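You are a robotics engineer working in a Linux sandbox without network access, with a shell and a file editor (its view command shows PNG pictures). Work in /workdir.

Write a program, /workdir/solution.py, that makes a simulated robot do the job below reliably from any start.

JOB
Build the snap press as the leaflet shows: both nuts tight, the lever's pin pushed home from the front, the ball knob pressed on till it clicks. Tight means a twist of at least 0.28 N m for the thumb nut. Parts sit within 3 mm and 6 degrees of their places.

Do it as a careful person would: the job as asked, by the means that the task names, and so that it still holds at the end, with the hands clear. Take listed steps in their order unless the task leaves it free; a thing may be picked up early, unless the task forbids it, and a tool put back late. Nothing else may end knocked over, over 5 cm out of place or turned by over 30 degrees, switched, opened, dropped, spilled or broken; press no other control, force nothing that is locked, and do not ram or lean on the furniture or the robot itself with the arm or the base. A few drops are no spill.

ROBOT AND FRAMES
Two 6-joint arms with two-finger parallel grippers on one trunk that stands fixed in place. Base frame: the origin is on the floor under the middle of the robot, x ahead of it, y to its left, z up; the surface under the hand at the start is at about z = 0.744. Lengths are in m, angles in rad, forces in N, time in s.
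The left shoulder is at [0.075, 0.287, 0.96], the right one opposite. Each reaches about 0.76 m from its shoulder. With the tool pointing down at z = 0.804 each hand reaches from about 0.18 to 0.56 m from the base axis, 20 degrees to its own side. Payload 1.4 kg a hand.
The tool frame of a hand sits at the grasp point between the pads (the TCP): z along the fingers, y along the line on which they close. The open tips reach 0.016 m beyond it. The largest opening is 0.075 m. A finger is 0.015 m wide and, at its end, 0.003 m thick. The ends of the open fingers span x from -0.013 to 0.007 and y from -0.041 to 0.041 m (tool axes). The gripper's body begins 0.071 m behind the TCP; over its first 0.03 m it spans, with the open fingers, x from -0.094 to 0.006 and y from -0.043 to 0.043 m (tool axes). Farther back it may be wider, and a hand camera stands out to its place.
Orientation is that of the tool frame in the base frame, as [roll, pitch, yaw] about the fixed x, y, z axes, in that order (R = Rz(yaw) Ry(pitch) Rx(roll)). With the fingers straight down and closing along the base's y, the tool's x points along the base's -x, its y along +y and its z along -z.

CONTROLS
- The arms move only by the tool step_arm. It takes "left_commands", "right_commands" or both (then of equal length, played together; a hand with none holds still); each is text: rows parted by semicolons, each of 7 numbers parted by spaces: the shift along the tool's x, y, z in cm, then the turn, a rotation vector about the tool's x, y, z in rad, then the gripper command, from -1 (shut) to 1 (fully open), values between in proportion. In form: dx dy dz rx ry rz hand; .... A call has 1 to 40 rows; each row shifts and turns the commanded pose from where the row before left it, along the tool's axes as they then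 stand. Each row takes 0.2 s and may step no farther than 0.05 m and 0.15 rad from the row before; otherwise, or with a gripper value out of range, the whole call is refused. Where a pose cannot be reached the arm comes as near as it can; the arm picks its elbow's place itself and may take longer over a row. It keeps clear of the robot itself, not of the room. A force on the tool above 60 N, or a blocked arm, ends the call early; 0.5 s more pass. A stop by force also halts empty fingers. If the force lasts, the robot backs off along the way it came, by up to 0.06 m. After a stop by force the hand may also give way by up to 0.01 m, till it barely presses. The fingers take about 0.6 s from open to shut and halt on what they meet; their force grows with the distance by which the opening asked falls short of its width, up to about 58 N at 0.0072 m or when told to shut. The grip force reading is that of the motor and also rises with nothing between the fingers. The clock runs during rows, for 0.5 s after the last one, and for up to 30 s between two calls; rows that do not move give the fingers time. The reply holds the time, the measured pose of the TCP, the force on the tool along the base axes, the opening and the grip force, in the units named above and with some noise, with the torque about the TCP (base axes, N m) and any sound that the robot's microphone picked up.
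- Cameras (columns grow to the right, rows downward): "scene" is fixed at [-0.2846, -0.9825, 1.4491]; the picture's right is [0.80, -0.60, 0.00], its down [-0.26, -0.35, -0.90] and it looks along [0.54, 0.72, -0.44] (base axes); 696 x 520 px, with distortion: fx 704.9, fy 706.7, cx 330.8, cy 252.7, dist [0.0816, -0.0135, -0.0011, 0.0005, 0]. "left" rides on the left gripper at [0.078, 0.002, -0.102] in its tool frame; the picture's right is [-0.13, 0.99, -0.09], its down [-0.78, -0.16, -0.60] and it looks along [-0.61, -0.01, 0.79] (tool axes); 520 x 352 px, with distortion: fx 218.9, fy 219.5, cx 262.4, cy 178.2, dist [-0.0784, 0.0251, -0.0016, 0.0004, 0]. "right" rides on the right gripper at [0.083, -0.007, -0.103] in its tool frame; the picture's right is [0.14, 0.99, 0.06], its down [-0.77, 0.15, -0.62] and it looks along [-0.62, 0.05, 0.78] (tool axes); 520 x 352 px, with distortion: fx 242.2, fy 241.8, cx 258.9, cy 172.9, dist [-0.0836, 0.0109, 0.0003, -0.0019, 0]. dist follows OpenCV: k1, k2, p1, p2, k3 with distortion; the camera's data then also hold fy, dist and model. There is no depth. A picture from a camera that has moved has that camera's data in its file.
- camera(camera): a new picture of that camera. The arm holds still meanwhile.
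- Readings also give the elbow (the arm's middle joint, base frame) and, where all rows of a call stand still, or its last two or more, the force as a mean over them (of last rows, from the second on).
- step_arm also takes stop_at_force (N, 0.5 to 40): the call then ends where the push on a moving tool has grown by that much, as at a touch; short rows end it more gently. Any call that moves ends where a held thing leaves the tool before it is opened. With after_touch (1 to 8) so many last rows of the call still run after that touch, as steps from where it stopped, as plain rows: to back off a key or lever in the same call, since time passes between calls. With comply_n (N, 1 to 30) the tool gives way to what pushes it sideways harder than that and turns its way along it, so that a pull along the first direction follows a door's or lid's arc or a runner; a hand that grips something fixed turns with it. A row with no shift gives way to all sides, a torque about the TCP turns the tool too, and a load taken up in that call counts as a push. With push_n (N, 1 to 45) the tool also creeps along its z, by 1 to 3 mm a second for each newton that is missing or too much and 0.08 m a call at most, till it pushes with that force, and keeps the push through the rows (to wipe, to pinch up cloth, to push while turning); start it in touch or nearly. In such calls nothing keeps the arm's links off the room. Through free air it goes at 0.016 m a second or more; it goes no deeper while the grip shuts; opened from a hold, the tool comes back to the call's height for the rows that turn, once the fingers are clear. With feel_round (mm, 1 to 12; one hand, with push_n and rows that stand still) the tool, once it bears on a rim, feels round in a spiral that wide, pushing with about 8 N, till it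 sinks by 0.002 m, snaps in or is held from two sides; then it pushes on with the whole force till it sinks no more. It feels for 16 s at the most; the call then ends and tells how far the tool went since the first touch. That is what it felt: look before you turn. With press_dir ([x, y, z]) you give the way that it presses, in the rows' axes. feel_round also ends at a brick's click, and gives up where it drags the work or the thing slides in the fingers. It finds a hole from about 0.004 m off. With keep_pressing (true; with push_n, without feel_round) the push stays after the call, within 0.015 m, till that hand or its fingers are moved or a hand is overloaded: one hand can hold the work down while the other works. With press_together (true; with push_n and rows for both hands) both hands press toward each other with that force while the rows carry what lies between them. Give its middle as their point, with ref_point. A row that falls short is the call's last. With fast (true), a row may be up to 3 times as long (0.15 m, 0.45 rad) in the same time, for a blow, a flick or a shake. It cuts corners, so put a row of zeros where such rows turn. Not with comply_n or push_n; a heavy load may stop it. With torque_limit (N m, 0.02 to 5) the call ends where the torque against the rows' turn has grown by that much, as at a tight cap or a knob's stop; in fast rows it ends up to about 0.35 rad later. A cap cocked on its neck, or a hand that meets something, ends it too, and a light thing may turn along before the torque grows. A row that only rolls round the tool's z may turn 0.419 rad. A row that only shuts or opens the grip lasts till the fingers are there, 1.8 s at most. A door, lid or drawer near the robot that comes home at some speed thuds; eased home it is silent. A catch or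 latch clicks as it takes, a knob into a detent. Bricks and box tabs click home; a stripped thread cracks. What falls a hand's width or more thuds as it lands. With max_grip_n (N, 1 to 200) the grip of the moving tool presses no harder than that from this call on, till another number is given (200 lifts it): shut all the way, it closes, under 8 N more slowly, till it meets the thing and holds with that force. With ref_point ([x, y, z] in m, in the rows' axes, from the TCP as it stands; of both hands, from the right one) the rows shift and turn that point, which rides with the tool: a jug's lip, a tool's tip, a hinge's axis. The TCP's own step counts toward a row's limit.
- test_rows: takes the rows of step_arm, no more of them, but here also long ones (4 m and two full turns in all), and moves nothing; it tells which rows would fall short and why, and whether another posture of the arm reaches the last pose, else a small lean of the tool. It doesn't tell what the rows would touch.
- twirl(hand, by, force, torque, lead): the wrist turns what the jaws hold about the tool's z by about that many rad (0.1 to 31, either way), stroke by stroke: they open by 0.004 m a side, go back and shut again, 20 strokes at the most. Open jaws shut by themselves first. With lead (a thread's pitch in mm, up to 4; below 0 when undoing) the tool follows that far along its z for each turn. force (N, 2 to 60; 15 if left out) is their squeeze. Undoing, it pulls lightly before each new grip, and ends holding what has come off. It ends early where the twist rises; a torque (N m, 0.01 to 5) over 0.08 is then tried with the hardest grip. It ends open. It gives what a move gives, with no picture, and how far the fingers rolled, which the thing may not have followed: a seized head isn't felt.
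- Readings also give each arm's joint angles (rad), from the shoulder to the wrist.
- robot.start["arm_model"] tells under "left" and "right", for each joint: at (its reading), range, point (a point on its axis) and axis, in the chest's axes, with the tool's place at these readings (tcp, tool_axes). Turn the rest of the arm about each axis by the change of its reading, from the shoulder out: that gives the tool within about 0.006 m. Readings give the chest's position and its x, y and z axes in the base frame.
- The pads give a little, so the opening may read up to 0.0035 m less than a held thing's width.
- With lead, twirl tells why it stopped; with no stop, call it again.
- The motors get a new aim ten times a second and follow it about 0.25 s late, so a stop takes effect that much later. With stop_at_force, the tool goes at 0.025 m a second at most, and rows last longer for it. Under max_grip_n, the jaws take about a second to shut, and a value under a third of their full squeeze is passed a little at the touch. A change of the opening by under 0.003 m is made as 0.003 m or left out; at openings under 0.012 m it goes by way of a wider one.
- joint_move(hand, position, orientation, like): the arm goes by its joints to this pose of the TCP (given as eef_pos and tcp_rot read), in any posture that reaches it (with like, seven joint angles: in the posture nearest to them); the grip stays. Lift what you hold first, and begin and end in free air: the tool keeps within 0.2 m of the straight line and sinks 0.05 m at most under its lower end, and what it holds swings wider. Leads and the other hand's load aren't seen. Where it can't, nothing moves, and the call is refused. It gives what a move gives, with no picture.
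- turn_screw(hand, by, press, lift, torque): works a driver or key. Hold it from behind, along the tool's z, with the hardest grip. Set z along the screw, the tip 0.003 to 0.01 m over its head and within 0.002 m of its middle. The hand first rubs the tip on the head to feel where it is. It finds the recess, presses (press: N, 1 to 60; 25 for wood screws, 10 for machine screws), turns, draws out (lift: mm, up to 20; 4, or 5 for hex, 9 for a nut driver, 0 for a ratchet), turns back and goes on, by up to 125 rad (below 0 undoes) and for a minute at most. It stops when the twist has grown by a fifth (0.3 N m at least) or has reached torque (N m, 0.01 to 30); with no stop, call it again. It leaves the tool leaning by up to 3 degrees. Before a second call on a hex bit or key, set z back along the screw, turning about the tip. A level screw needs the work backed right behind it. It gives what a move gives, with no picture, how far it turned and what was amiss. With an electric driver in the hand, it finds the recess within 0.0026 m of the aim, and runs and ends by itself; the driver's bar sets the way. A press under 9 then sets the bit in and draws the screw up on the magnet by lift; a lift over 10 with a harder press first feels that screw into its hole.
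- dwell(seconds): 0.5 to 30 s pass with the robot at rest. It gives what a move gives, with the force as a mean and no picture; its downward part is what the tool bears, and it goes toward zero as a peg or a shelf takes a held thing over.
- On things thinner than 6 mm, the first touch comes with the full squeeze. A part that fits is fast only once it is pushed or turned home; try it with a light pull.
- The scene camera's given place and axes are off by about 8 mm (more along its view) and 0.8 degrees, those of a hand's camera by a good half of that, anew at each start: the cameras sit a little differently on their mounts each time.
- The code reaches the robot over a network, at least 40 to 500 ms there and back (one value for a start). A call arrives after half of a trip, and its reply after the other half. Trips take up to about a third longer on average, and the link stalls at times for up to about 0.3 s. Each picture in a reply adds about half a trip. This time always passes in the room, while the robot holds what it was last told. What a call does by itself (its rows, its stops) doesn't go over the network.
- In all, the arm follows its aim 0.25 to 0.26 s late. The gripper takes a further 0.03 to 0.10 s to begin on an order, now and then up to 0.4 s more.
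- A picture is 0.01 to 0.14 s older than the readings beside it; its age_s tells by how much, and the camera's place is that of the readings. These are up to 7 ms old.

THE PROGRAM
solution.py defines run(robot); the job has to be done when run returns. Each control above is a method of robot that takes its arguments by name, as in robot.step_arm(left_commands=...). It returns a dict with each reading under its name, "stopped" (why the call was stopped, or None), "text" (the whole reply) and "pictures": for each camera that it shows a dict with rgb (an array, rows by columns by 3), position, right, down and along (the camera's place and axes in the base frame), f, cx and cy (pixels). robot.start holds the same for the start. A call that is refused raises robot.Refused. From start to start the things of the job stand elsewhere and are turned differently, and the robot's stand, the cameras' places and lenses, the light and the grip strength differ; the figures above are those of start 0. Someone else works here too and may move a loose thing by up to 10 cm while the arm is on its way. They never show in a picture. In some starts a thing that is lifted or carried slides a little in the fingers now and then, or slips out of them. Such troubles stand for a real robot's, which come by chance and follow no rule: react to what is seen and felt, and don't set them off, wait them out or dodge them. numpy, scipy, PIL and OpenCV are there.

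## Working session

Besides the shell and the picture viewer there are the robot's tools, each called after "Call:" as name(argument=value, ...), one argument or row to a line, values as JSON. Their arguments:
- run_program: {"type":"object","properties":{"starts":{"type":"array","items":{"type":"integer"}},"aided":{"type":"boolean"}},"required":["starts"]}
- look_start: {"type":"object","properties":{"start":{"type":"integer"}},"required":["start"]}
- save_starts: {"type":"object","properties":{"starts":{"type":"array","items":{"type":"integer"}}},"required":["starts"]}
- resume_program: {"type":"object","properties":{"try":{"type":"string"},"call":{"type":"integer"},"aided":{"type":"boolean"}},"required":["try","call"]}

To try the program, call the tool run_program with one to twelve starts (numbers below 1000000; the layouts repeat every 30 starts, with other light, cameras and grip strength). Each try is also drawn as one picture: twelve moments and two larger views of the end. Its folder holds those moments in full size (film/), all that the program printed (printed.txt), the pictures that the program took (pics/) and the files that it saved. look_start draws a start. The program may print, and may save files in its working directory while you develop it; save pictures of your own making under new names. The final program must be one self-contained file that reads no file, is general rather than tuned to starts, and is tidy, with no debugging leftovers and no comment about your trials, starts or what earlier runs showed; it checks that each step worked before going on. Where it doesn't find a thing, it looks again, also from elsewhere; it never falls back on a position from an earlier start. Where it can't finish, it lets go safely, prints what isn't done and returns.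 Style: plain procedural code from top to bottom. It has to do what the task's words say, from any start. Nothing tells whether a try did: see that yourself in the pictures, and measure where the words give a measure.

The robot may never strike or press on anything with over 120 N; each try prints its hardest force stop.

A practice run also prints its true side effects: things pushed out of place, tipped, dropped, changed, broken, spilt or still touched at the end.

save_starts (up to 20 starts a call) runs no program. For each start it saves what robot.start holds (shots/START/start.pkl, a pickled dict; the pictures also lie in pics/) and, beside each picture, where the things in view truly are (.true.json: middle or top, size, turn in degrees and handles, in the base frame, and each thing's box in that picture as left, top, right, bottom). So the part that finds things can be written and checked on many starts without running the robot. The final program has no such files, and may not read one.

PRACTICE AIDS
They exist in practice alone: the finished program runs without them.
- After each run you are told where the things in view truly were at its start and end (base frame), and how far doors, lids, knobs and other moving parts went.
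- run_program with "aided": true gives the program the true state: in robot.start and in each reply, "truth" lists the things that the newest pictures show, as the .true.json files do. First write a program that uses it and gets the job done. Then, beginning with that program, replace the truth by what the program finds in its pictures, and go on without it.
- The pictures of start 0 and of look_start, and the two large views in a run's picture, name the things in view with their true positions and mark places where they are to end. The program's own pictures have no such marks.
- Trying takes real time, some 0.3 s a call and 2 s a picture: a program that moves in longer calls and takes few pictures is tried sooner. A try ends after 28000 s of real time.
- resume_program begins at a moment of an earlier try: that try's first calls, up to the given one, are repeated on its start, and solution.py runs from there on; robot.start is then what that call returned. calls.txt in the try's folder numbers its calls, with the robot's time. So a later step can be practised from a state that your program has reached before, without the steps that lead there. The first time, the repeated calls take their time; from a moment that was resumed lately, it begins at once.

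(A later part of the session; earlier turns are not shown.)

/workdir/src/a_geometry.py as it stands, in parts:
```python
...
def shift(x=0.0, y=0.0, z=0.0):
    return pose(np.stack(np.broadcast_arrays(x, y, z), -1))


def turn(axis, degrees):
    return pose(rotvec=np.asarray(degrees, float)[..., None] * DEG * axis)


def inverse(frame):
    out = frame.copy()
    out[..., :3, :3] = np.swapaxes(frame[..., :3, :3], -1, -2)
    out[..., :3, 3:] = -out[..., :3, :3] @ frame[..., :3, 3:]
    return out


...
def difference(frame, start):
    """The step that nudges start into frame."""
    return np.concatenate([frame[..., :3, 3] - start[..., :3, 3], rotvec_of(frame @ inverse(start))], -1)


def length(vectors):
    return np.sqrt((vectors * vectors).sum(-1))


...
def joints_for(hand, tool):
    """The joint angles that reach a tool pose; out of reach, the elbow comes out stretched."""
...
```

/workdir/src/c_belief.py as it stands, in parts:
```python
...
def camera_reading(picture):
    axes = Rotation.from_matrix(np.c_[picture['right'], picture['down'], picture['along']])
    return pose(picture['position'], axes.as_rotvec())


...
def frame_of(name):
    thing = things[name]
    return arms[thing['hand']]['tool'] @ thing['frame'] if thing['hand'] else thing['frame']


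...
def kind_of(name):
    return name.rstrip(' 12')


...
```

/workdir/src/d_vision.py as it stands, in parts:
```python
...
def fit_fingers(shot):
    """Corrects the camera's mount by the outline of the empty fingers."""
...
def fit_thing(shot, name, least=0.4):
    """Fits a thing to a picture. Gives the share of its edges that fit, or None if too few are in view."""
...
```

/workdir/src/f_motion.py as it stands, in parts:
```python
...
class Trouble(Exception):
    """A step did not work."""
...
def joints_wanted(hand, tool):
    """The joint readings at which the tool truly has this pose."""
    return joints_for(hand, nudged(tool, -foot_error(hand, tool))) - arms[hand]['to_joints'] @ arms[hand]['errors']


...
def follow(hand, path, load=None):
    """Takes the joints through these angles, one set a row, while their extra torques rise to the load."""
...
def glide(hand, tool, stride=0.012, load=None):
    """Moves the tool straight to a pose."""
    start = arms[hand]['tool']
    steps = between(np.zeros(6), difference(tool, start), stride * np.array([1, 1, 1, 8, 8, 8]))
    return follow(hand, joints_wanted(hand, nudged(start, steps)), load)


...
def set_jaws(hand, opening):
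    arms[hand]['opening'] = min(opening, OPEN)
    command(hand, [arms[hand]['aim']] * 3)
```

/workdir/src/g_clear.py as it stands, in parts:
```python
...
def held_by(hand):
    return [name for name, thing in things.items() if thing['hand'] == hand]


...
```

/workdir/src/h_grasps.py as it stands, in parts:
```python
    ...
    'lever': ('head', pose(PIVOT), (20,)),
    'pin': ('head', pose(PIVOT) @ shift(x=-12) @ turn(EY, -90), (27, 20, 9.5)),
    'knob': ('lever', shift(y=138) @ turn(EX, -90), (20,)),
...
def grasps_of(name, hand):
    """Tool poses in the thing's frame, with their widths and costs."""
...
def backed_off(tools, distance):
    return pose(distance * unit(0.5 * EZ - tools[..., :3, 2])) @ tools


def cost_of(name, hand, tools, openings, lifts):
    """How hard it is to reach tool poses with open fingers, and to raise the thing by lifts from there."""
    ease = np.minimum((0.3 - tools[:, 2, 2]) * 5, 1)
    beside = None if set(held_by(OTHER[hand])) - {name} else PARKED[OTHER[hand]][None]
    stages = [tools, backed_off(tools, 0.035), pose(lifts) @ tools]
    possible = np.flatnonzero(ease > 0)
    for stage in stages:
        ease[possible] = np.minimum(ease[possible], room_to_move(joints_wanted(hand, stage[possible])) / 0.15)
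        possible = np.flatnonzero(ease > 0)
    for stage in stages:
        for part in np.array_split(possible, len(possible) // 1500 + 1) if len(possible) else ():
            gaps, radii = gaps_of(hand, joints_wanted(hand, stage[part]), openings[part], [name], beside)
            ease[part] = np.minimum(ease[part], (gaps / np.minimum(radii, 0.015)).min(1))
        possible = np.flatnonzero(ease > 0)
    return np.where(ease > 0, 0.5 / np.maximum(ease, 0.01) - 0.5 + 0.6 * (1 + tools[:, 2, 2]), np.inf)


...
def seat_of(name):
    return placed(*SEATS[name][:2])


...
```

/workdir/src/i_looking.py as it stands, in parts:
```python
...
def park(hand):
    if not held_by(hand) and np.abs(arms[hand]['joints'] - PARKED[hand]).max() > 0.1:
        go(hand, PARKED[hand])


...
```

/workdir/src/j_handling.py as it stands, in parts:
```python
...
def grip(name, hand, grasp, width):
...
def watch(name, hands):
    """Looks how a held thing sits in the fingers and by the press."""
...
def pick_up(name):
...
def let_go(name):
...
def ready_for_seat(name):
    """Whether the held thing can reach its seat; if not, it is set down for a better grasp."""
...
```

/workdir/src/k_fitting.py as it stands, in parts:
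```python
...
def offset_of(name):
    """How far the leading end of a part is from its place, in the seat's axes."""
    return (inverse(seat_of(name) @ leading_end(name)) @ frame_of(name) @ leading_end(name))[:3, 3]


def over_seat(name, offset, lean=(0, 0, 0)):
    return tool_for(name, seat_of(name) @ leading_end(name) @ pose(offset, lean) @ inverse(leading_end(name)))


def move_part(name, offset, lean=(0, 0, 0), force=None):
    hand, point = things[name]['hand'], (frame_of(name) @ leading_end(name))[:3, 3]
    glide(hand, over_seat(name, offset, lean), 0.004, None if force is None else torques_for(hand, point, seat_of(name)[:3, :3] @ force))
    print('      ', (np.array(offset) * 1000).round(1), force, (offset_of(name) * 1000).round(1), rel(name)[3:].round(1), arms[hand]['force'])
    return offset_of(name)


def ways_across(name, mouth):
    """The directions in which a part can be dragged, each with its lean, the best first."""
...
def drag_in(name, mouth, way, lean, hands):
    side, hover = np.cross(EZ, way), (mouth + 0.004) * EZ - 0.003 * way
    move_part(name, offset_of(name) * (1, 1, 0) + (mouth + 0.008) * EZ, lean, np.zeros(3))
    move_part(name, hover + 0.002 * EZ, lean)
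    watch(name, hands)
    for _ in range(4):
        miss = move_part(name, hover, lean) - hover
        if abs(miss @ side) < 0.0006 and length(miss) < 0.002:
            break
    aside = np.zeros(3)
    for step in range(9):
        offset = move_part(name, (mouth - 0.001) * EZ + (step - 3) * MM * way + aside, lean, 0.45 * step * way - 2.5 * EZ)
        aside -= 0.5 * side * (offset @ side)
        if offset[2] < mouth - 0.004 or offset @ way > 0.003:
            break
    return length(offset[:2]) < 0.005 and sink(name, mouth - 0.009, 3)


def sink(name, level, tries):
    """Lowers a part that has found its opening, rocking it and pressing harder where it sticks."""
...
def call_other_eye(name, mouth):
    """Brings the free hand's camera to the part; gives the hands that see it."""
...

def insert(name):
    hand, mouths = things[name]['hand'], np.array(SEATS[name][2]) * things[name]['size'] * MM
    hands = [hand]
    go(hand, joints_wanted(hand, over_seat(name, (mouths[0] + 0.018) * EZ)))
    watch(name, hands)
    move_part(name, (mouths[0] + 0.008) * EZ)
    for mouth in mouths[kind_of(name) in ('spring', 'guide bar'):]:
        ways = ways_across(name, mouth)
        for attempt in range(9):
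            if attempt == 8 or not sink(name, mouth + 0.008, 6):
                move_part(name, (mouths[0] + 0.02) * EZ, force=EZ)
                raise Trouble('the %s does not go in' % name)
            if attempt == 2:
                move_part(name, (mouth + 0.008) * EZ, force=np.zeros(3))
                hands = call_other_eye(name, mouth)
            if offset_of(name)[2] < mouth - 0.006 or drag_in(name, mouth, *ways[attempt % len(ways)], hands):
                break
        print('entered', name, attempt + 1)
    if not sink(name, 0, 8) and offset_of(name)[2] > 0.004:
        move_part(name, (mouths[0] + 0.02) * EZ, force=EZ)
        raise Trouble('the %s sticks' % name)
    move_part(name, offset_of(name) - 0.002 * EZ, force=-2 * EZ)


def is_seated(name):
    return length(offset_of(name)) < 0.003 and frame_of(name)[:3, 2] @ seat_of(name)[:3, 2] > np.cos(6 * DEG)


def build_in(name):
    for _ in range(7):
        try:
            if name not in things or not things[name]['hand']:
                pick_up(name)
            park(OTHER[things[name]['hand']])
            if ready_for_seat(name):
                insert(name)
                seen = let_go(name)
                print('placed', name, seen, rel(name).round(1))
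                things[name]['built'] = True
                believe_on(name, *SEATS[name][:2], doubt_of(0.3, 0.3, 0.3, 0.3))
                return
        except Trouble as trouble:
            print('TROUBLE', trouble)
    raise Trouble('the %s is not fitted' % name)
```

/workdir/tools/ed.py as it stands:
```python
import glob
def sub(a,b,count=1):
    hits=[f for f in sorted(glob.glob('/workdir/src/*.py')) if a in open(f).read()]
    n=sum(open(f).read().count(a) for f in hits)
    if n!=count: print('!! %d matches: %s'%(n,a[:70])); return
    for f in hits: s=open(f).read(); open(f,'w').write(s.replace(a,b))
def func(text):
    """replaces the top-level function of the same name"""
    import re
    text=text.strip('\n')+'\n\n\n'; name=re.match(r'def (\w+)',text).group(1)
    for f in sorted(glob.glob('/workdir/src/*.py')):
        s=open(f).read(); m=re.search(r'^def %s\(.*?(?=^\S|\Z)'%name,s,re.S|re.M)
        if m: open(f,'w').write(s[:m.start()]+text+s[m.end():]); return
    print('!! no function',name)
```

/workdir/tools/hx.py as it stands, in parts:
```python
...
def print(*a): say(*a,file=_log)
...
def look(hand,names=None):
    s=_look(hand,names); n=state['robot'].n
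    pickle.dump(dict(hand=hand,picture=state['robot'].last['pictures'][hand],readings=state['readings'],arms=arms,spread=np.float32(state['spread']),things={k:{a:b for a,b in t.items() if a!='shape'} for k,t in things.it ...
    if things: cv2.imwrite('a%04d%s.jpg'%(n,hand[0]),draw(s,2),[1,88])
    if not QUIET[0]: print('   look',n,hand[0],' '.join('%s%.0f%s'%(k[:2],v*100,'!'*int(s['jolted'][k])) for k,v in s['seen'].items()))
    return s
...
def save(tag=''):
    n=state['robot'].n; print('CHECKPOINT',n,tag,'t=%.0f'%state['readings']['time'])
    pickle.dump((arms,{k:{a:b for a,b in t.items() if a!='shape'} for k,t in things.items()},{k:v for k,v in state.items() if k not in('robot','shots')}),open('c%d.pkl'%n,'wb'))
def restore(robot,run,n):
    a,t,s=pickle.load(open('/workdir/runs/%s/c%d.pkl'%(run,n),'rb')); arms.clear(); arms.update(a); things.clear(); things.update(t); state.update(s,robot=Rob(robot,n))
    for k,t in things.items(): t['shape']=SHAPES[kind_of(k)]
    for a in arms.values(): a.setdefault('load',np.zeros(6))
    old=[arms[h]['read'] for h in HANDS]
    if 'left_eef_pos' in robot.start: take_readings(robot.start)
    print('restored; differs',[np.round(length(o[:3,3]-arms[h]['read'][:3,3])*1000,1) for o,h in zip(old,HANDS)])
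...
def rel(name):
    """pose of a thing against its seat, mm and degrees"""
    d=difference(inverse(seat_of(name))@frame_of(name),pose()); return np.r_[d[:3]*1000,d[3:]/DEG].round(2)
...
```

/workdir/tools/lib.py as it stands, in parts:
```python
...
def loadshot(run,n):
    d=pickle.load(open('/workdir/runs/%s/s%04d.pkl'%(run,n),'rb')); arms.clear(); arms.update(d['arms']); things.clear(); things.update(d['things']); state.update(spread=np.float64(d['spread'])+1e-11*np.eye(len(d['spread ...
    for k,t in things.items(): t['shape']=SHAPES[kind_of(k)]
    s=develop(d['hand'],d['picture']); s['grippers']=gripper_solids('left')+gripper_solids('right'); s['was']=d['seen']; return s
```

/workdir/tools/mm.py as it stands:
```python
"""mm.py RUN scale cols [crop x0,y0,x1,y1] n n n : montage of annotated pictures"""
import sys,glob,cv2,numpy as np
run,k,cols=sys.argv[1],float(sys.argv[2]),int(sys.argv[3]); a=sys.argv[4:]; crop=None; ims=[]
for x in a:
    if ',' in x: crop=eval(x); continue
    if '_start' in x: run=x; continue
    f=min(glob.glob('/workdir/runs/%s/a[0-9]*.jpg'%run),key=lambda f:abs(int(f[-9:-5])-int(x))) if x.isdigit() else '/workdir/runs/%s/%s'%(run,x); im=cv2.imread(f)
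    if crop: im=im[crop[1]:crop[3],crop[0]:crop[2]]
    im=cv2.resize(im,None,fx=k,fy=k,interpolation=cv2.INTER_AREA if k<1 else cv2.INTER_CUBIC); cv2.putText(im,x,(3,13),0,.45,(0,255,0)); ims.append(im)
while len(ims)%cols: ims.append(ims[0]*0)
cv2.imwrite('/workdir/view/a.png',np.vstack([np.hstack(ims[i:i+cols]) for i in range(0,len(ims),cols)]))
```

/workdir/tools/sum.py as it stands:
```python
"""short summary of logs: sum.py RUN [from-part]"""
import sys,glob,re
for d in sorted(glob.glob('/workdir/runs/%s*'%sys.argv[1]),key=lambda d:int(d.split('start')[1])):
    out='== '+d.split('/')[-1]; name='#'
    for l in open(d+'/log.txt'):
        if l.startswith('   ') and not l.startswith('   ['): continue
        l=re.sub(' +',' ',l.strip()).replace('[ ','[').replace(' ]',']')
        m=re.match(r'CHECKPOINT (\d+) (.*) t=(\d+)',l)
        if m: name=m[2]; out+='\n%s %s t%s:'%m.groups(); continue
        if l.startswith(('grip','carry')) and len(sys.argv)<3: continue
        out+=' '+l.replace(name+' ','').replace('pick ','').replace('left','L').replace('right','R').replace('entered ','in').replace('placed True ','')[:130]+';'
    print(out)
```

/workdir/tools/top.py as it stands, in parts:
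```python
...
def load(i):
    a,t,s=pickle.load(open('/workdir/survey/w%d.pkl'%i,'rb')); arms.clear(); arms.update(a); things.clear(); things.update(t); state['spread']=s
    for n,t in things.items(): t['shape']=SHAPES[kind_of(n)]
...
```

Call:
resume_program(
  try="029_start26",
  call=584,
  aided=true,
)

```text
start 26: the program ran to its end; ended at 935 s after 139 calls; force stops 0; side effects: press nut0 is still touched; picture: runs/030_start26/film.png
truly, at the start (base frame, m): die table middle [0.613, 0.577, 0.754], turned -44.0 degrees; edge fence middle [0.676, -0.167, 0.76], turned 6.0 degrees; lower die middle [0.511, -0.029, 0.78], turned -156.0 degrees; return spring middle [0.425, -0.033, 0.793], turned -79.0 degrees; return spring middle [0.445, -0.136, 0.793], turned -79.0 degrees; guide bar middle [0.313, 0.458, 0.771], turned 71.0 degrees; ram middle [0.525, -0.137, 0.798], turned 148.0 degrees; press head middle [0.353, 0.29, 0.775], turned -178.0 degrees; press lever middle [0.433, 0.457, 0.774], turned 98.0 degrees; pivot pin middle [0.518, -0.083, 0.775], turned -31.0 degrees; thumb nut middle [0.435, -0.084, 0.776], turned -85.0 degrees; thumb nut middle [0.455, -0.188, 0.776], turned 155.0 degrees; ball knob middle [0.354, -0.091, 0.762], turned -107.0 degrees; cone spring middle [0.467, -0.382, 0.781], turned -65.0 degrees; tension disc middle [0.442, -0.328, 0.775], turned -65.0 degrees; peg board middle [0.483, -0.342, 0.763], turned -65.0 degrees
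truly, at the end (base frame, m): die table middle [0.458, 0.157, 0.771], turned -86.0 degrees; edge fence middle [0.495, 0.159, 0.777], turned 94.0 degrees; lower die middle [0.458, 0.157, 0.776], turned -121.0 degrees; return spring middle [0.462, 0.091, 0.788], turned 93.0 degrees; guide bar middle [0.458, 0.157, 0.817], turned -87.0 degrees; ram middle [0.458, 0.157, 0.84], turned 172.0 degrees; press head middle [0.458, 0.157, 0.873], turned -87.0 degrees; pivot pin middle [0.517, -0.083, 0.775], turned -32.0 degrees; thumb nut middle [0.462, 0.091, 0.864], turned -155.0 degrees; thumb nut middle [0.455, -0.188, 0.776], turned 155.0 degrees; ball knob middle [0.354, -0.091, 0.762], turned -107.0 degrees; peg board middle [0.44, -0.11, 0.761], turned -79.0 degrees; pin rack middle [0.517, -0.083, 0.764], turned -83.0 degrees; leaflet middle [0.669, 0.181, 0.874], turned -86.0 degrees; parts board middle [0.417, 0.437, 0.756], turned -101.0 degrees; felt washer middle [0.499, -0.302, 0.775], turned -65.0 degrees
```

```bash
cd /workdir; tail -n +16 runs/030_start26/log.txt | sed -E 's/ +/ /g' | cut -c1-130
```

```text
2 (0.0254, 10.8) [0.02 0.05 0.07] 0.5 (-9.0, 0.859)
2 (0.0254, 10.8) [0.04 0.16 0.03] 0.3 (-32.0, 0.859)
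2 (0.0254, 10.8) [-0.03 -0.06 -0.02] 0.2 (-54.0, 0.859)
2 (0.0254, 10.8) [-0.02 -0.04 0.03] 0.3 (-69.0, 0.859)
CHECKPOINT 626 stroke 3 t=845
3 (0.0257, 14.7) [ 0.1 -0.2 0.04] 0.6 (-91.0, 0.858)
3 (0.0257, 14.7) [0.09 0.12 0.09] 0.5 (-114.0, 0.858)
3 (0.0257, 14.7) [-0.04 -0.12 0.25] 2.2 (-130.0, 0.858)
3 (0.0257, 14.7) [-0.09 -0.06 0.27] 2.1 (-133.0, 0.858)
3 (0.0257, 14.7) [-0.04 -0.04 0.24] 1.7 (-133.0, 0.858)
CHECKPOINT 640 stroke 4 t=860
4 (0.0254, 10.8) [ 0.03 -0.04 0.15] 1.8 (-134.0, 0.858)
4 (0.0254, 10.8) [-0.02 0.06 0.24] 2.1 (-134.0, 0.858)
4 (0.0254, 10.8) [-0.05 -0.17 0.22] 2.6 (-134.0, 0.858)
4 (0.0254, 10.8) [0.07 0.03 0.31] 2.2 (-134.0, 0.858)
4 (0.0254, 10.8) [0.05 0.05 0.21] 2.0 (-134.0, 0.858)
CHECKPOINT 654 stroke 5 t=875
5 (0.0254, 10.9) [-0.06 0.01 0.19] 1.9 (-134.0, 0.858)
5 (0.0254, 10.9) [ 0.08 -0.2 0.24] 2.4 (-134.0, 0.858)
5 (0.0254, 10.9) [-0.01 -0.06 0.29] 2.6 (-134.0, 0.858)
5 (0.0254, 10.9) [0.12 0.03 0.25] 2.2 (-134.0, 0.858)
5 (0.0254, 10.9) [-0.06 -0.06 0.27] 2.0 (-134.0, 0.858)
CHECKPOINT 668 stroke 6 t=890
6 (0.0254, 10.5) [-0.01 0.03 0.19] 1.8 (-134.0, 0.858)
6 (0.0254, 10.5) [-0.03 0.07 0.3 ] 2.4 (-134.0, 0.858)
6 (0.0254, 10.5) [0. 0.13 0.29] 2.4 (-135.0, 0.858)
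6 (0.0254, 10.5) [-0.11 -0.01 0.25] 1.9 (-135.0, 0.858)
6 (0.0254, 10.5) [0.01 0.1 0.21] 2.0 (-135.0, 0.858)
CHECKPOINT 682 stroke 7 t=905
7 (0.0254, 10.2) [ 0.01 -0.01 0.2 ] 1.8 (-135.0, 0.858)
7 (0.0254, 10.2) [ 0.05 -0.13 0.22] 2.4 (-135.0, 0.858)
7 (0.0254, 10.2) [0.04 0.18 0.25] 2.2 (-135.0, 0.858)
7 (0.0254, 10.2) [0.03 0.18 0.35] 2.1 (-135.0, 0.858)
7 (0.0254, 10.2) [0.01 0.05 0.29] 2.1 (-135.0, 0.858)
CHECKPOINT 696 snug t=920
0.2 0.025 [ 0.1 -0.2 0.12] 105.2 (-135.0, 0.858)
0.3 0.025 [ 0.08 -0.26 0.13] 105.4 (-135.0, 0.858)
0.4 0.025 [ 0.03 -0.22 0.19] 105.4 (-135.0, 0.858)
0.5 0.025 [ 0.22 -0.07 0.27] 105.3 (-135.0, 0.858)
0.6 0.025 [ 0.13 -0.26 0.31] 105.1 (-135.0, 0.858)
0.8 0.025 [ 0.01 -0.39 0.47] 104.6 (-136.0, 0.858)
1 0.025 [ 0.17 -0.28 0.57] 103.3 (-137.0, 0.858)
1.2 0.025 [-0.04 -0.3 0.64] 101.1 (-139.0, 0.858)
1.5 0.025 [-0.05 -0.47 0.72] 97.6 (-143.0, 0.858)
1.5 0.025 [-0.03 -0.41 0.85] 94.7 (-146.0, 0.858)
1.5 0.025 [ 0. -0.45 0.88] 92.4 (-148.0, 0.858)
2 0.025 [ 0.04 -0.34 0.99] 88.0 (-152.0, 0.858)
2 0.025 [ 0.17 -0.39 1.07] 83.9 (-155.0, 0.858)
```

```bash
cd /workdir; cat runs/027_start26/solution.py | tail -22; tail -n +10 runs/027_start26/log.txt | sed -E 's/ +/ /g' | cut -c1-150
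```

```text
import sys; sys.path.insert(0,'/workdir/tools')
from hx import *
def run(robot):
    restore(robot,'026_start26',355); name='nut 2'; R=state['robot']
    if frame_of('nut 1')[1,3]>frame_of('nut 2')[1,3]: things['nut 1'],things['nut 2']=things['nut 2'],things['nut 1']
    pick_up(name); hand=things[name]['hand']; park(OTHER[hand]); say(hand,ready_for_seat(name)); arm=arms[hand]
    mouth=11*MM*things[name]['size']
    go(hand, joints_wanted(hand, over_seat(name, (mouth + 0.018) * EZ))); watch(name,[hand]); move_part(name,(mouth+.008)*EZ)
    hands=call_other_eye(name,mouth); save('nut held')
    def tr(h):
        look(h,['base']); t=max([t for t in R.last['truth'] if t['name']=='thumb nut'],key=lambda t:t['centre'][2]); return {k:v for k,v in t.items() if k not in('name','size','box')}
    say(drag_in(name,mouth,*ways_across(name,mouth)[0],hands),rel(name),tr(hands[-1])); save('nut on')
    for a in (20,0,-20,-40):
        glide(hand,over_seat(name,(0,0,mouth-.003),(0,0,a*DEG)),0.012,torques_for(hand,frame_of(name)[:3,3],-3*EZ))
        say(a,rel(name),arm['torque'],tr(hands[-1]))
    save('turned')
 [ 0. 0. 18.3] None [-0.2 -1. 20.6] [ 0.1 -0.1 -0.1] [-0.4 -0.3 0.5]
CHECKPOINT 370 nut held t=508
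 [-0.2 -1. 18.3] [0. 0. 0.] [-0. -2.2 19.5] [ 4.4 0. -0.1] [-2.1 0.7 -0.5]
 [-0. -3. 16.3] None [ 2.1 -4.9 18.9] [ 4.4 -0.5 -0.2] [-1. 0.2 0.5]
 look 373 l ra50 he51 nu65
 look 374 r he69 nu63
 [-0. -3. 14.3] None [ 0.5 -3.6 15.8] [4.6 0.1 0. ] [ 0.7 -0.4 -0.4]
 [-0. -3. 9.3] [ 0. 0. -2.5] [-1.3 -2.7 10.3] [ 5.2 0.3 -0. ] [ 0. -0.2 3.8]
 [ 0.7 -2. 9.3] [ 0. 0.45 -2.5 ] [-1.5 -2.1 11.2] [ 5.2 0.2 -0.1] [ 0.3 -0.5 3.5]
 [ 1.4 -1. 9.3] [ 0. 0.9 -2.5] [-1.2 -2.3 11.4] [ 4.8 0.2 -0.1] [-1.7 0.3 3.1]
 [ 2. -0. 9.3] [ 0. 1.35 -2.5 ] [-0.2 -2.2 11.1] [ 4.7 0.2 -0.2] [-1.6 -0.5 1.5]
 [2.1 1. 9.3] [ 0. 1.8 -2.5] [-0.1 0.2 9.2] [ 5. 0.3 -0.1] [-0.5 -2.5 3.4]
 [2.2 2. 9.3] [ 0. 2.25 -2.5 ] [ 1.1 -0.4 9.1] [ 4.8 0. -0.1] [ 0.5 -3.4 2.9]
 [1.7 3. 9.3] [ 0. 2.7 -2.5] [ 0.8 -0.4 9.2] [ 4.5 -0.1 -0.1] [ 2.9 -4.7 2.8]
 [1.3 4. 9.3] [ 0. 3.15 -2.5 ] [0.5 0.2 9. ] [ 4.6 -0.1 -0.1] [ 1.6 -5.5 2.9]
 [1. 5. 9.3] [ 0. 3.6 -2.5] [0.4 0.3 9. ] [ 4.4 -0.2 -0.3] [ 1. -6.3 1.6]
 [0.4 0.3 1.3] [0. 0. 0.] [-0. -0.9 9.2] [ 0.5 -1. -0.2] [ 2.1 -2.8 3.7]
 [0.4 0.3 1.3] [-0.295 0.27 -1.5 ] [-0.2 -0.8 8.1] [ 0.1 -0.6 -1.5] [-3.1 -0.6 5.1]
 [0.4 0.3 1.3] [ 0.07 -0.797 -3. ] [-0.8 -2.2 8.7] [-0.8 -1.8 1.5] [4.4 0.8 8. ]
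 look 388 r 
CHECKPOINT 388 nut on t=525
 look 390 r 
 look 392 r 
 look 394 r 
 look 396 r 
CHECKPOINT 396 turned t=532
```

```bash
cd /workdir; cat > src/l_nuts.py <<'E'
# ---------------------------------------------------------------- the nuts

TIGHT = 0.28
PITCH = 1.25
STEP = 7.5
STROKE = turn(EZ, -np.arange(0, 600, STEP))


def widest_stroke(name, holds):
    """Of the holds (hand, grasp, width), the hand that turns a nut farthest at one go, and its tool poses in the seat's frame."""
    strokes = []
    for hand, grasp, width in holds:
        tools = STROKE @ grasp
        costs = cost_of(name, hand, seat_of(name) @ tools, np.full(len(tools), width + 3 * JAW_PLAY), 0.02 * EZ)
        for limit in (1.2, 5):
            for run in np.split(np.arange(len(tools)), np.flatnonzero(costs > limit)):
                if len(run) > 3:
                    strokes.append((len(run) / limit * (limit + 0.8 - costs[run[1:]].mean()) / limit, hand, tools[run[1:]]))
    if not strokes:
        raise Trouble('no hand can turn the ' + name)
    return max(strokes, key=lambda stroke: stroke[0])[1:]


def start_thread(name, mouth):
    """Turns a nut on a little and tries it with a light pull."""
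    for angle in (0, -15, -30):
        low = move_part(name, (mouth - 0.002) * EZ, angle * DEG * EZ, -2.5 * EZ)
    high = move_part(name, low + 0.004 * EZ, -30 * DEG * EZ, 2 * EZ)
    return high[2] < low[2] + 0.005 and length(high[:2]) < 0.004


def tighten(name):
    """Runs a nut down with a grip that slips on it once it is snug, then twists it tight with the full grip."""
    hand, tools = widest_stroke(name, [(hand, *hold) for hand in HANDS for hold in zip(*grasps_of(name, hand)[:2])])
    arm, size, snug = arms[hand], things[name]['size'] * MM, False
    width, height = 28 * size, max(offset_of(name)[2], 0)
    print('tighten', name, hand, len(tools), round(np.arccos(-tools[0, 2, 2]) / DEG), round(height * 1000, 1))
    park(OTHER[hand])
    arm['opening'] = width + 3 * JAW_PLAY
    go(hand, joints_wanted(hand, backed_off(seat_of(name) @ shift(z=height) @ tools[0], 0.035)))
    look(hand)
    for _ in range(int(12 * 360 / STEP / (len(tools) - 1))):
        stroke = seat_of(name) @ shift(z=max(height, 0) + 0.001) @ tools
        glide(hand, stroke[0], 0.006)
        set_jaws(hand, 0 if snug else width - 0.003)
        if snug and arm['width'] < width - 0.005:
            break
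        for part in np.array_split(stroke[1:], len(stroke) - 1 if snug else 1):
            follow(hand, joints_wanted(hand, part), np.zeros(6))
            height -= len(part) * STEP / 360 * PITCH * size
            twist = arm['torque'][2]
            print('      stroke %.1f mm %.2f Nm' % (height * 1000, twist), arm['width'], arm['squeeze'], arm['force'])
            if twist > 2 * TIGHT:
                break
        set_jaws(hand, width + 3 * JAW_PLAY)
        if snug and twist > 2 * TIGHT:
            glide(hand, backed_off(arm['tool'], 0.035), 0.008)
            print('tight', name, round(height * 1000, 1), twist)
            return
        follow(hand, joints_wanted(hand, stroke[::-1]))
        snug = twist > 0.6 * TIGHT or height < -0.0015
    set_jaws(hand, width + 3 * JAW_PLAY)
    glide(hand, backed_off(arm['tool'], 0.035), 0.008)
    raise Trouble('the %s does not get tight' % name)


E
cd tools; python - <<'E'
from ed import *
sub("    return length(offset[:2]) < 0.005 and sink(name, mouth - 0.009, 3)\n","""    if length(offset[:2]) > 0.005:
        return False
    return start_thread(name, mouth) if kind_of(name) == 'nut' else sink(name, mouth - (0.0065 if name == 'pin' else 0.009), 3)
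""")
func('''
def insert(name):
    """Brings a held part over its seat and into each opening on its way."""
    hand, mouths = things[name]['hand'], np.array(SEATS[name][2]) * things[name]['size'] * MM
    hands = [hand]
    go(hand, joints_wanted(hand, over_seat(name, (mouths[0] + 0.018) * EZ)))
    watch(name, hands)
    move_part(name, (mouths[0] + 0.008) * EZ)
    for mouth in mouths[kind_of(name) in ('spring', 'guide bar'):]:
        ways = ways_across(name, mouth)
        for attempt in range(9):
            if attempt == 8 or not sink(name, mouth + 0.008, 6):
                draw_back(name, 'does not go in')
            if attempt == 2:
                move_part(name, (mouth + 0.008) * EZ, force=np.zeros(3))
                hands = call_other_eye(name, mouth)
            if offset_of(name)[2] < mouth - 0.006 or drag_in(name, mouth, *ways[attempt % len(ways)], hands):
                break
        print('entered', name, attempt + 1)


def draw_back(name, reason):
    move_part(name, (SEATS[name][2][0] + 20) * MM * EZ, force=EZ)
    raise Trouble('the %s %s' % (name, reason))


def set_in(name):
    insert(name)
    if not sink(name, 0, 8) and offset_of(name)[2] > 0.004:
        draw_back(name, 'sticks')
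    move_part(name, offset_of(name) - 0.002 * EZ, force=-2 * EZ)


def screw_on(name):
    hand = things[name]['hand']
    _, tools = widest_stroke(name, [(hand, inverse(things[name]['frame']), arms[hand]['width'])])
    things[name]['frame'] = inverse(tools[max(len(tools) // 2 - 2, 0)])
    insert(name)
''')
sub("                insert(name)\n                seen = let_go(name)\n","                (screw_on if kind_of(name) == 'nut' else set_in)(name)\n                seen = let_go(name)\n                if kind_of(name) == 'nut':\n                    tighten(name)\n")
sub("turn(EY, -90), (27, 20, 9.5))","turn(EY, -90), (27,))")
E
cat > resume.sh <<'E'
#!/bin/bash
# resume.sh RUN CALL FROM TO : writes a dev solution.py that goes on from a checkpoint
cat > /workdir/solution.py <<F
import sys; sys.path.insert(0,'/workdir/tools')
from hx import *
def run(robot):
    restore(robot,'$1',$2)
    try:
        for name in list(SEATS)[$3:$4]:
            save(name)
            build_in(name)
    except Trouble as e: say(e)
    except Exception:
        import traceback; say(traceback.format_exc()[-900:])
    save('end')
F
E
chmod +x resume.sh; ./resume.sh 026_start18 373 8 10
```

```text
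(no output)
```

Call:
resume_program(
  try="026_start18",
  call=373,
)

```text
start 18: the program ran to its end; ended at 1189 s after 284 calls; force stops 0; side effects: none; picture: runs/031_start18/film.png
truly, at the start (base frame, m): die table middle [0.723, 0.219, 0.737], turned -164.0 degrees; edge fence middle [0.581, -0.517, 0.744], turned -26.0 degrees; lower die middle [0.457, -0.281, 0.765], turned 63.0 degrees; return spring middle [0.382, -0.245, 0.778], turned -98.0 degrees; return spring middle [0.367, -0.354, 0.778], turned -98.0 degrees; guide bar middle [0.365, 0.259, 0.755], turned 85.0 degrees; ram middle [0.505, -0.384, 0.783], turned -143.0 degrees; press head middle [0.56, 0.28, 0.769], turned -159.0 degrees; press lever middle [0.444, 0.229, 0.758], turned 81.0 degrees; pivot pin middle [0.481, -0.333, 0.759], turned 75.0 degrees; thumb nut middle [0.375, -0.299, 0.76], turned 166.0 degrees; thumb nut middle [0.359, -0.408, 0.76], turned 53.0 degrees; ball knob middle [0.313, -0.264, 0.745], turned 172.0 degrees; peg board middle [0.371, -0.326, 0.745], turned -98.0 degrees; pin rack middle [0.481, -0.333, 0.748], turned -65.0 degrees; parts board middle [0.438, 0.216, 0.74], turned -110.0 degrees
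truly, at the end (base frame, m): die table middle [0.447, -0.063, 0.755], turned 85.0 degrees; edge fence middle [0.485, -0.067, 0.761], turned 85.0 degrees; lower die middle [0.447, -0.062, 0.761], turned 55.0 degrees; return spring middle [0.44, -0.131, 0.772], turned -159.0 degrees; return spring middle [0.453, 0.005, 0.772], turned 94.0 degrees; guide bar middle [0.447, -0.062, 0.803], turned -95.0 degrees; ram middle [0.447, -0.062, 0.826], turned -84.0 degrees; press head middle [0.448, -0.062, 0.86], turned -95.0 degrees; press lever middle [0.444, 0.229, 0.758], turned 65.0 degrees; pivot pin middle [0.481, -0.333, 0.759], turned 75.0 degrees; thumb nut middle [0.441, -0.131, 0.852], turned 146.0 degrees; thumb nut middle [0.453, 0.005, 0.852], turned 26.0 degrees; ball knob middle [0.313, -0.264, 0.745], turned 172.0 degrees; pin rack middle [0.481, -0.333, 0.748], turned -65.0 degrees; peg board middle [0.371, -0.327, 0.745], turned -98.0 degrees; parts board middle [0.438, 0.216, 0.74], turned -110.0 degrees
```

```bash
cd /workdir; python tools/sum.py 031 | cut -c1-400; grep -a stroke runs/031_start18/log.txt | awk '{printf "%s:%s ",$2,$4}'; grep -a -B5 entered runs/031_start18/log.txt | sed -E 's/ +/ /g'
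```

```text
== 031_start18 restored; differs [np.float64(0.2), np.float64(0.2)];
373 nut 1 t593: R 0.1; in2; tighten R 27 15 7.2; tight 0.5 0.81; [0.2 1.1 6.6 0.1 0.8 -29.8];
473 nut 2 t838: R 0.2; in1; tighten R 10 30 8.4; tight 2.0 0.74; placed False [0.2 -0. 7.6 -0.5 -0.8 -29.7];
657 end t1189:
6.5:0.05 5.9:0.07 5.2:-0.03 4.5:0.05 3.9:0.02 3.2:-0.01 2.6:0.04 1.9:0.04 1.2:0.00 0.6:0.40 0.6:0.55 0.5:0.81 8.2:0.05 8.0:0.09 7.7:0.05 7.5:0.03 7.3:0.07 7.1:0.04 6.8:0.03 6.6:0.06 6.4:0.05 6.1:0.05 5.9:0.01 5.7:0.01 5.5:0.04 5.2:0.05 5.0:0.05 4.8:0.02 4.5:0.02 4.3:0.07 4.1:0.02 3.9:-0.03 3.6:0.04 3.4:0.04 3.2:0.02 2.9:0.00 2.7:0.03 2.5:0.00 2.3:0.04 2.0:0.26 2.0:0.33 2.0:0.48 2.0:0.74  [1.2 0.5 9.7] [-0.45 -0.779 -2.5 ] [-0.1 0.9 6.7] [-4.2 3. 0.1] [1.3 1.9 0.7]
 [0. 0. 8.7] [-0. -0. -2.5] [-2.2 1.8 6.6] [-0.8 0. 0.5] [1.8 3. 2. ]
 [0. 0. 8.7] [-0. -0. -2.5] [-2.2 2.3 6.5] [ -0.1 0.2 -14.1] [0.6 2.8 0.9]
 [0. 0. 8.7] [-0. -0. -2.5] [-2.4 2.1 6.6] [ -0.3 0.3 -29.4] [-1.4 -1.6 -0.6]
 [-2.4 2.1 10.6] [0. 0. 2.] [-1.8 1.9 6.2] [ -0.4 0.3 -29.9] [ 2.1 -0.4 -3. ]
entered nut 1 2
--
 [-4.6 3.1 9.7] [-1.8 3.118 -2.5 ] [-0.7 2.2 9.7] [ 4.4 1.9 -0.2] [ 4. -3.6 4.1]
 [0. 0. 8.7] [-0. -0. -2.5] [-0.7 0.9 8.7] [ 1.1 0.6 -0.3] [ 0.1 -1.4 3.4]
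 [0. 0. 8.7] [-0. -0. -2.5] [-0.6 0.6 8.7] [ 1. 0.4 -15.3] [1.9 1.4 2.9]
 [0. 0. 8.7] [-0. -0. -2.5] [-0.8 0.6 8.6] [ 0.4 0.6 -29.7] [1.2 0.3 2.2]
 [-0.8 0.6 12.6] [0. 0. 2.] [-1.2 -0.2 8.7] [ 0.3 0.7 -29.8] [-0.3 -0.6 -3.2]
entered nut 2 1
```

```bash
cd /workdir/tools; python - <<'E'
from ed import *
sub("    beside = None if set(held_by(OTHER[hand])) - {name} else PARKED[OTHER[hand]][None]\n","    beside = postures_meanwhile(OTHER[hand], name)\n")
sub("def cost_of(",'''def postures_meanwhile(hand, name):
    """Where an arm is while the other handles a thing: parked, or at the seat of what it holds itself."""
    for held in set(held_by(hand)) - {name}:
        return joints_wanted(hand, over_seat(held, np.outer((0, 0.03), EZ)))
    return PARKED[hand][None]


def cost_of(''')
sub("    if not held_by(hand) and np.abs(arms[hand]['joints'] - PARKED","    if np.abs(arms[hand]['joints'] - PARKED")
sub("def build_in(",'''def take(name):
    """Gets a part into a hand in such a way that it can go to its seat."""
    for _ in range(5):
        if name not in things or not things[name]['hand']:
            pick_up(name)
        park(OTHER[things[name]['hand']])
        if ready_for_seat(name):
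            return things[name]['hand']
    raise Trouble('the %s does not come to hand' % name)


def build_in(''')
E
cat > ../solution.py <<'E'
import sys; sys.path.insert(0,'/workdir/tools')
from hx import *
def run(robot):
    restore(robot,'031_start18',657)
    try:
        take('pin'); save('pin held'); take('lever'); save('lever held')
        insert('lever'); sink('lever',0,4); save('lever in')
        h=things['pin']['hand']; go(h,joints_wanted(h,over_seat('pin',.045*EZ))); watch('pin',HANDS); watch('lever',HANDS); say(rel('lever'),rel('pin')); save('both')
    except Exception:
        import traceback; say(traceback.format_exc()[-900:])
E
```

```text
(no output)
```

Call:
resume_program(
  try="031_start18",
  call=657,
)

```text
start 18: the program ran to its end; ended at 1198 s after 3 calls; force stops 0; side effects: none; picture: runs/032_start18/film.png
truly, at the start (base frame, m): die table middle [0.723, 0.219, 0.737], turned -164.0 degrees; edge fence middle [0.581, -0.517, 0.744], turned -26.0 degrees; lower die middle [0.457, -0.281, 0.765], turned 63.0 degrees; return spring middle [0.382, -0.245, 0.778], turned -98.0 degrees; return spring middle [0.367, -0.354, 0.778], turned -98.0 degrees; guide bar middle [0.365, 0.259, 0.755], turned 85.0 degrees; ram middle [0.505, -0.384, 0.783], turned -143.0 degrees; press head middle [0.56, 0.28, 0.769], turned -159.0 degrees; press lever middle [0.444, 0.229, 0.758], turned 81.0 degrees; pivot pin middle [0.481, -0.333, 0.759], turned 75.0 degrees; thumb nut middle [0.375, -0.299, 0.76], turned 166.0 degrees; thumb nut middle [0.359, -0.408, 0.76], turned 53.0 degrees; ball knob middle [0.313, -0.264, 0.745], turned 172.0 degrees; peg board middle [0.371, -0.326, 0.745], turned -98.0 degrees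; pin rack middle [0.481, -0.333, 0.748], turned -65.0 degrees; parts board middle [0.438, 0.216, 0.74], turned -110.0 degrees
truly, at the end (base frame, m): die table middle [0.447, -0.063, 0.755], turned 85.0 degrees; edge fence middle [0.485, -0.067, 0.761], turned 85.0 degrees; lower die middle [0.447, -0.062, 0.761], turned 55.0 degrees; return spring middle [0.44, -0.131, 0.772], turned -159.0 degrees; return spring middle [0.453, 0.005, 0.772], turned 94.0 degrees; guide bar middle [0.447, -0.062, 0.803], turned -95.0 degrees; ram middle [0.447, -0.062, 0.826], turned -84.0 degrees; press head middle [0.448, -0.062, 0.86], turned -95.0 degrees; press lever middle [0.444, 0.229, 0.758], turned 65.0 degrees; pivot pin middle [0.481, -0.333, 0.759], turned 75.0 degrees; thumb nut middle [0.441, -0.131, 0.852], turned 146.0 degrees; thumb nut middle [0.453, 0.005, 0.852], turned 26.0 degrees; ball knob middle [0.313, -0.264, 0.745], turned 172.0 degrees; pin rack middle [0.481, -0.333, 0.748], turned -65.0 degrees; peg board middle [0.371, -0.327, 0.745], turned -98.0 degrees; felt washer middle [0.379, -0.537, 0.755], turned -41.0 degrees
Traceback (most recent call last):
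  File "solution.py", line 6, in run
    take('pin'); save('pin held'); take('lever'); save('lever held')
    ~~~~^^^^^^^
  File "/workdir/src/k_fitting.py", line 132, in take
    pick_up(name)
    ~~~~~~~^^^^^^
  File "/workdir/src/j_handling.py", line 62, in pick_up
    approach(name, hand, grasp, width)
    ~~~~~~~~^^^^^^^^^^^^^^^^^^^^^^^^^^
  File "/workdir/src/j_handling.py", line 18, in approach
    raise Trouble('the %s is not where it was' % name)
lib.Trouble: the pin is not where it was
```

```bash
cd /workdir; cat runs/032_start18/log.txt | sed -E 's/ +/ /g' | cut -c1-150 | tail -50
```

```text
restored; differs [np.float64(0.2), np.float64(0.2)]
pick pin right 1.1
 look 659 r pe19 ra2 pi12
```

```bash
cd /workdir; grep -a look runs/031_start18/log.txt | cut -c1-100; cd tools; python mm.py 032_start18 0.6 2 659 031_start18 475 
```

```text
   look 375 r pe73 ra76 nu66 nu69 pi53 kn76
   look 377 r pe76 ra78 nu56 nu55 pi48
   look 380 r pe78 ra80 nu51 nu50 pi55
   look 384 r nu65
   look 386 r gu64 ra41 he60 nu66
   look 390 r gu61 ra48 he65 nu64
   look 402 r gu70 ra32 he61 nu63
   look 415 r ba49! sp60 nu53 lo60 ra56 he58 gu75 le59 di62
   look 417 r ba41 nu65 lo51 ra64 he72 gu72 le59 di66 fe81
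   look 475 r ba67! sp67 sp57 pe72 ra72 nu54 nu66 lo51 ra37 pi73 he55 gu63 di56 kn77
   look 477 r ba62 sp65 sp45 pe72 ra76 nu53 lo40 ra41 he49 gu56 di58 kn68
   look 480 r ba66 sp49 pe72 ra74 nu50 lo44 ra31 he68 gu55 di57 fe64 kn63
   look 484 r ba66 gu57 ra44 he62 nu59
   look 486 r ba70 gu66 he50 nu56
   look 490 r ba72 gu72! he56 nu59
   look 508 r ba66 sp70 nu50 nu38 he53 gu68 fe68
   look 510 r ba54 sp68 sp68 pe73 nu65 nu57 lo54 ra68 he58 gu72 le62 di65! fe69 kn68
```

View /workdir/view/a.png

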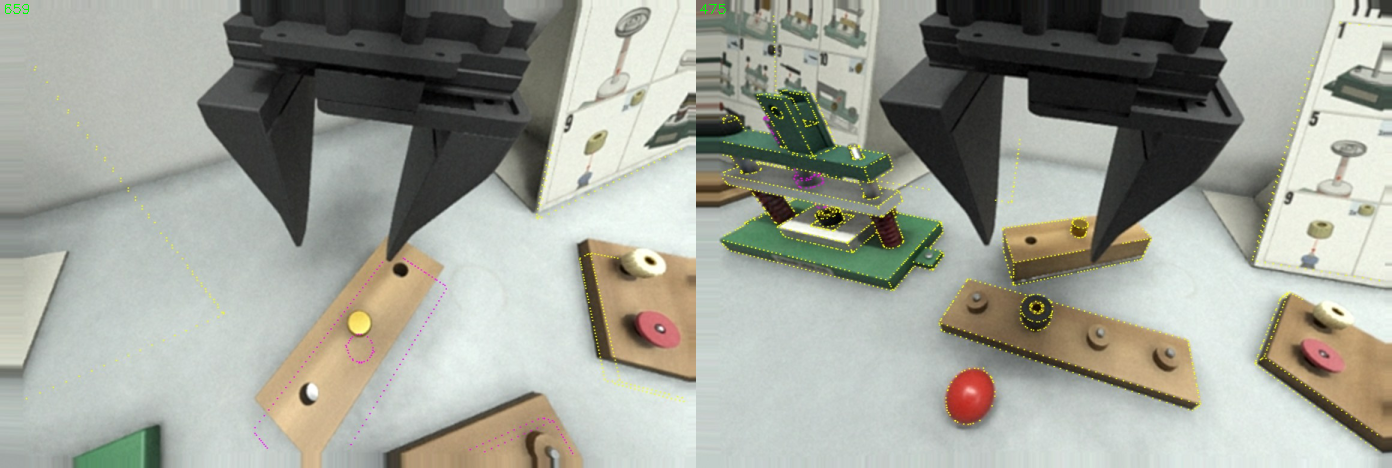

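```bash
cd /workdir/tools; tail -3 ../runs/032_start18/calls.txt | cut -c1-200; python - <<'E'
from lib import *
d=pickle.load(open('/workdir/runs/032_start18/s0659.pkl','rb'))
s=loadshot('032_start18',659); a=arms['right']
print(difference(camera_reading(d['picture']),a['read']@a['mount'])*1000, d['picture']['age_s'])
print(a['joints'],joints_for('right',a['aim']),d['readings']['right_joint angles'])
print(a['errors']*1000); print(np.sqrt(np.diag(state['spread'])[a['slots']])*1000)
print([l for l in d['readings']['text'].split('\n') if not l.startswith(('left','right','chest'))])
s=loadshot('031_start18',510); a=arms['right']; print(a['errors']*1000); print(np.sqrt(np.diag(state['spread'])[a['slots']])*1000)
E
```

```text
658 1196.7 s step_arm
659 1196.9 s camera
660 1198.3 s step_arm
[-0.209  0.209 -0.31   0.2    1.165 -0.101] 0.025
[-0.2    1.137 -0.984  1.415  0.134  0.406] [-0.203  1.112 -0.92   1.381  0.143  0.416] [-0.202, 1.131, 0.0, 0.59, 1.415, 1.435, 0.41]
[  2.136  -5.153  -2.701  85.296 -18.722  12.162   1.897   0.973   3.407   2.599   7.923  -0.852  -0.341  -6.09  -21.173   5.98    0.      0.      0.      0.      0.      0.      0.     -4.638
   3.542   0.992   2.979  -6.568   4.437]
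[12.776  4.662  3.024  2.16   0.862  1.13   0.254  0.49   0.9    2.758  4.836  4.24   3.788  0.83   1.411 11.969  2.     0.5    0.5    0.5    2.5    2.5    2.5    0.064  0.095  0.091  0.501  0.544
  0.664]
['time: 1196.7']
[  2.139  -5.149  -2.705  85.295 -18.717  12.144   1.897   0.973   3.406   2.605   7.923  -0.853  -0.341  -6.089 -21.172   5.978   0.521   0.129   0.006   0.051   1.542   0.893   1.245  -4.636
   3.545   0.99    2.983  -6.563   4.457]
[12.776  4.663  3.024  2.161  0.863  1.13   0.254  0.49   0.9    2.758  4.836  4.24   3.788  0.83   1.411 11.969  1.22   0.317  0.409  0.306  1.55   1.669  1.648  0.064  0.095  0.091  0.504  0.548
  0.665]
```

```bash
cd /workdir/tools; python - <<'E'
from lib import *
s=loadshot('032_start18',659); a=arms['right']; print('fingers',fit_fingers(s))
for n in('rack','pin','peg board','knob'): print(n,frame_of(n)[:3,3],things[n]['size'])
print(frame_of('base')[:3,3])
T0=a['tool'].copy(); sl=a['slots'][PLAY]; state['spread'][sl,sl]+=np.square([0.003]+[0.008]*3+[0.02]*3)
for n in('rack','pin','peg board','rack'): print(n,fit_thing(s,n),difference(a['tool'],T0)*1000)
print(T0)
import glob
for run in('026_start18','031_start18'):
  for f in sorted(glob.glob('/workdir/runs/%s/s0*.pkl'%run)):
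    d=pickle.load(open(f,'rb')); q=d['arms']['right']['joints']
    if d['hand']=='right' and (q[2]<-.5 or q[3]>1.2): print(f[-8:-4],q,{k:round(v,2) for k,v in d['seen'].items() if k in('rack','base','peg board')})
E
```

```text
fingers 0.8776903
rack [ 0.469 -0.335  0.735] 0.9743697582215237
pin [ 0.47  -0.334  0.77 ] 0.974369756467528
peg board [ 0.359 -0.329  0.735] 0.9743697584678729
knob [ 0.301 -0.266  0.735] 0.9743697570032034
[ 0.436 -0.065  0.735]
rack 0.5534298 [-14.386   6.477  -4.248   8.364   7.934   8.523]
pin 0.49574834 [-15.355   5.396  -3.768  12.483   3.808   6.987]
peg board 0.75160515 [-13.211   5.15   -4.723  11.735  29.479   6.171]
rack 0.5410402 [-12.899   5.779  -4.517  11.637  29.113   7.838]
[[-0.814  0.579 -0.054  0.518]
 [ 0.569  0.813  0.125 -0.351]
 [ 0.117  0.071 -0.991  0.863]
 [ 0.     0.     0.     1.   ]]
0008 [ 0.649  0.394 -0.23   1.22  -0.085  0.382] {}
0016 [ 0.03   0.373 -0.011  1.203 -0.009  0.024] {'base': np.float32(0.63)}
0075 [ 0.023  0.832 -0.462  1.263  0.042  0.019] {'base': np.float32(0.59), 'peg board': np.float32(0.63), 'rack': np.float32(0.7)}
0086 [ 0.475  1.05  -0.635  1.184  0.12   0.556] {'base': np.float32(0.58)}
0090 [ 0.489  1.006 -0.507  1.042  0.067  0.578] {'base': np.float32(0.53)}
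0100 [ 0.463  1.115 -0.772  1.25   0.096  0.547] {'base': np.float32(0.56), 'peg board': np.float32(0.81), 'rack': np.float32(0.82)}
0150 [-0.394  0.695 -0.171  1.314  0.179  0.391] {'base': np.float32(0.67), 'peg board': np.float32(0.62), 'rack': np.float32(0.7)}
0163 [ 0.898  0.807 -0.537  1.2   -0.33  -1.628] {'base': np.float32(0.57)}
0189 [ 0.129  0.566  0.031  1.271 -0.002 -0.091] {'base': np.float32(0.59), 'peg board': np.float32(0.74), 'rack': np.float32(0.66)}
0198 [ 0.153  0.9   -0.474  1.429  0.06   0.023] {'base': np.float32(0.61), 'peg board': np.float32(0.64), 'rack': np.float32(0.67)}
0200 [ 0.137  0.862 -0.217  1.224  0.06   0.018] {'base': np.float32(0.56), 'peg board': np.float32(0.62), 'rack': np.float32(0.7)}
0209 [ 0.175  0.768 -0.411  1.34   0.377  1.012] {'base': np.float32(0.62)}
0269 [-0.198  0.88  -0.714  1.326  0.017 -0.075] {'base': np.float32(0.7), 'peg board': np.float32(0.78), 'rack': np.float32(0.68)}
0271 [-0.207  0.898 -0.544  1.121  0.018 -0.075] {'peg board': np.float32(0.78), 'rack': np.float32(0.7)}
0279 [-0.202  0.906 -0.558  1.129  0.018 -0.082] {}
0281 [ 0.59   0.892 -0.731  1.328  0.018 -0.355] {'base': np.float32(0.62)}
0285 [ 0.582  0.782 -0.502  1.126  0.042 -0.37 ] {'base': np.float32(0.68)}
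0296 [ 0.597  0.931 -0.774  1.331  0.02  -0.368] {'base': np.float32(0.65)}
0326 [ 0.971  0.913 -0.524  1.107  0.04  -0.505] {'base': np.float32(0.57)}
0347 [ 0.63   0.823 -0.56   1.235  0.04  -0.844] {'base': np.float32(0.77)}
0373 [ 0.632  0.801 -0.548  1.211  0.019 -0.857] {'base': np.float32(0.72)}
0386 [ 0.659  0.783 -0.516  0.957  0.1   -0.281] {}
0402 [ 0.678  0.914 -0.701  1.087  0.099 -0.277] {}
0415 [ 0.676  0.741 -0.512  0.977 -0.036  0.236] {'base': np.float32(0.49)}
0417 [ 0.66   0.976 -0.931  1.425  0.297 -1.751] {'base': np.float32(0.41)}
0510 [ 0.275  0.622 -0.264  1.282  0.535 -1.904] {'base': np.float32(0.54), 'peg board': np.float32(0.73)}
```

```bash
cd /workdir/tools; cat > ../solution.py <<'E'
import sys; sys.path.insert(0,'/workdir/tools')
from hx import *
def run(robot):
    restore(robot,'031_start18',657); a=arms['right']
    look('right'); look('left')
    for q in ([0.129,0.566,0.031,1.271,-0.002,-0.091],[-0.198,0.88,-0.714,1.326,0.017,-0.075],[-0.2,1.137,-0.984,1.415,0.134,0.406],[-0.2,1.1,-0.9,1.37,0.134,0.406],[0.129,0.566,0.031,1.271,-0.002,-0.091]):
        go('right',np.array(q)); print(a['joints'],a['force'],a['torque']); look('right')
E
```

```text
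(no output)
```

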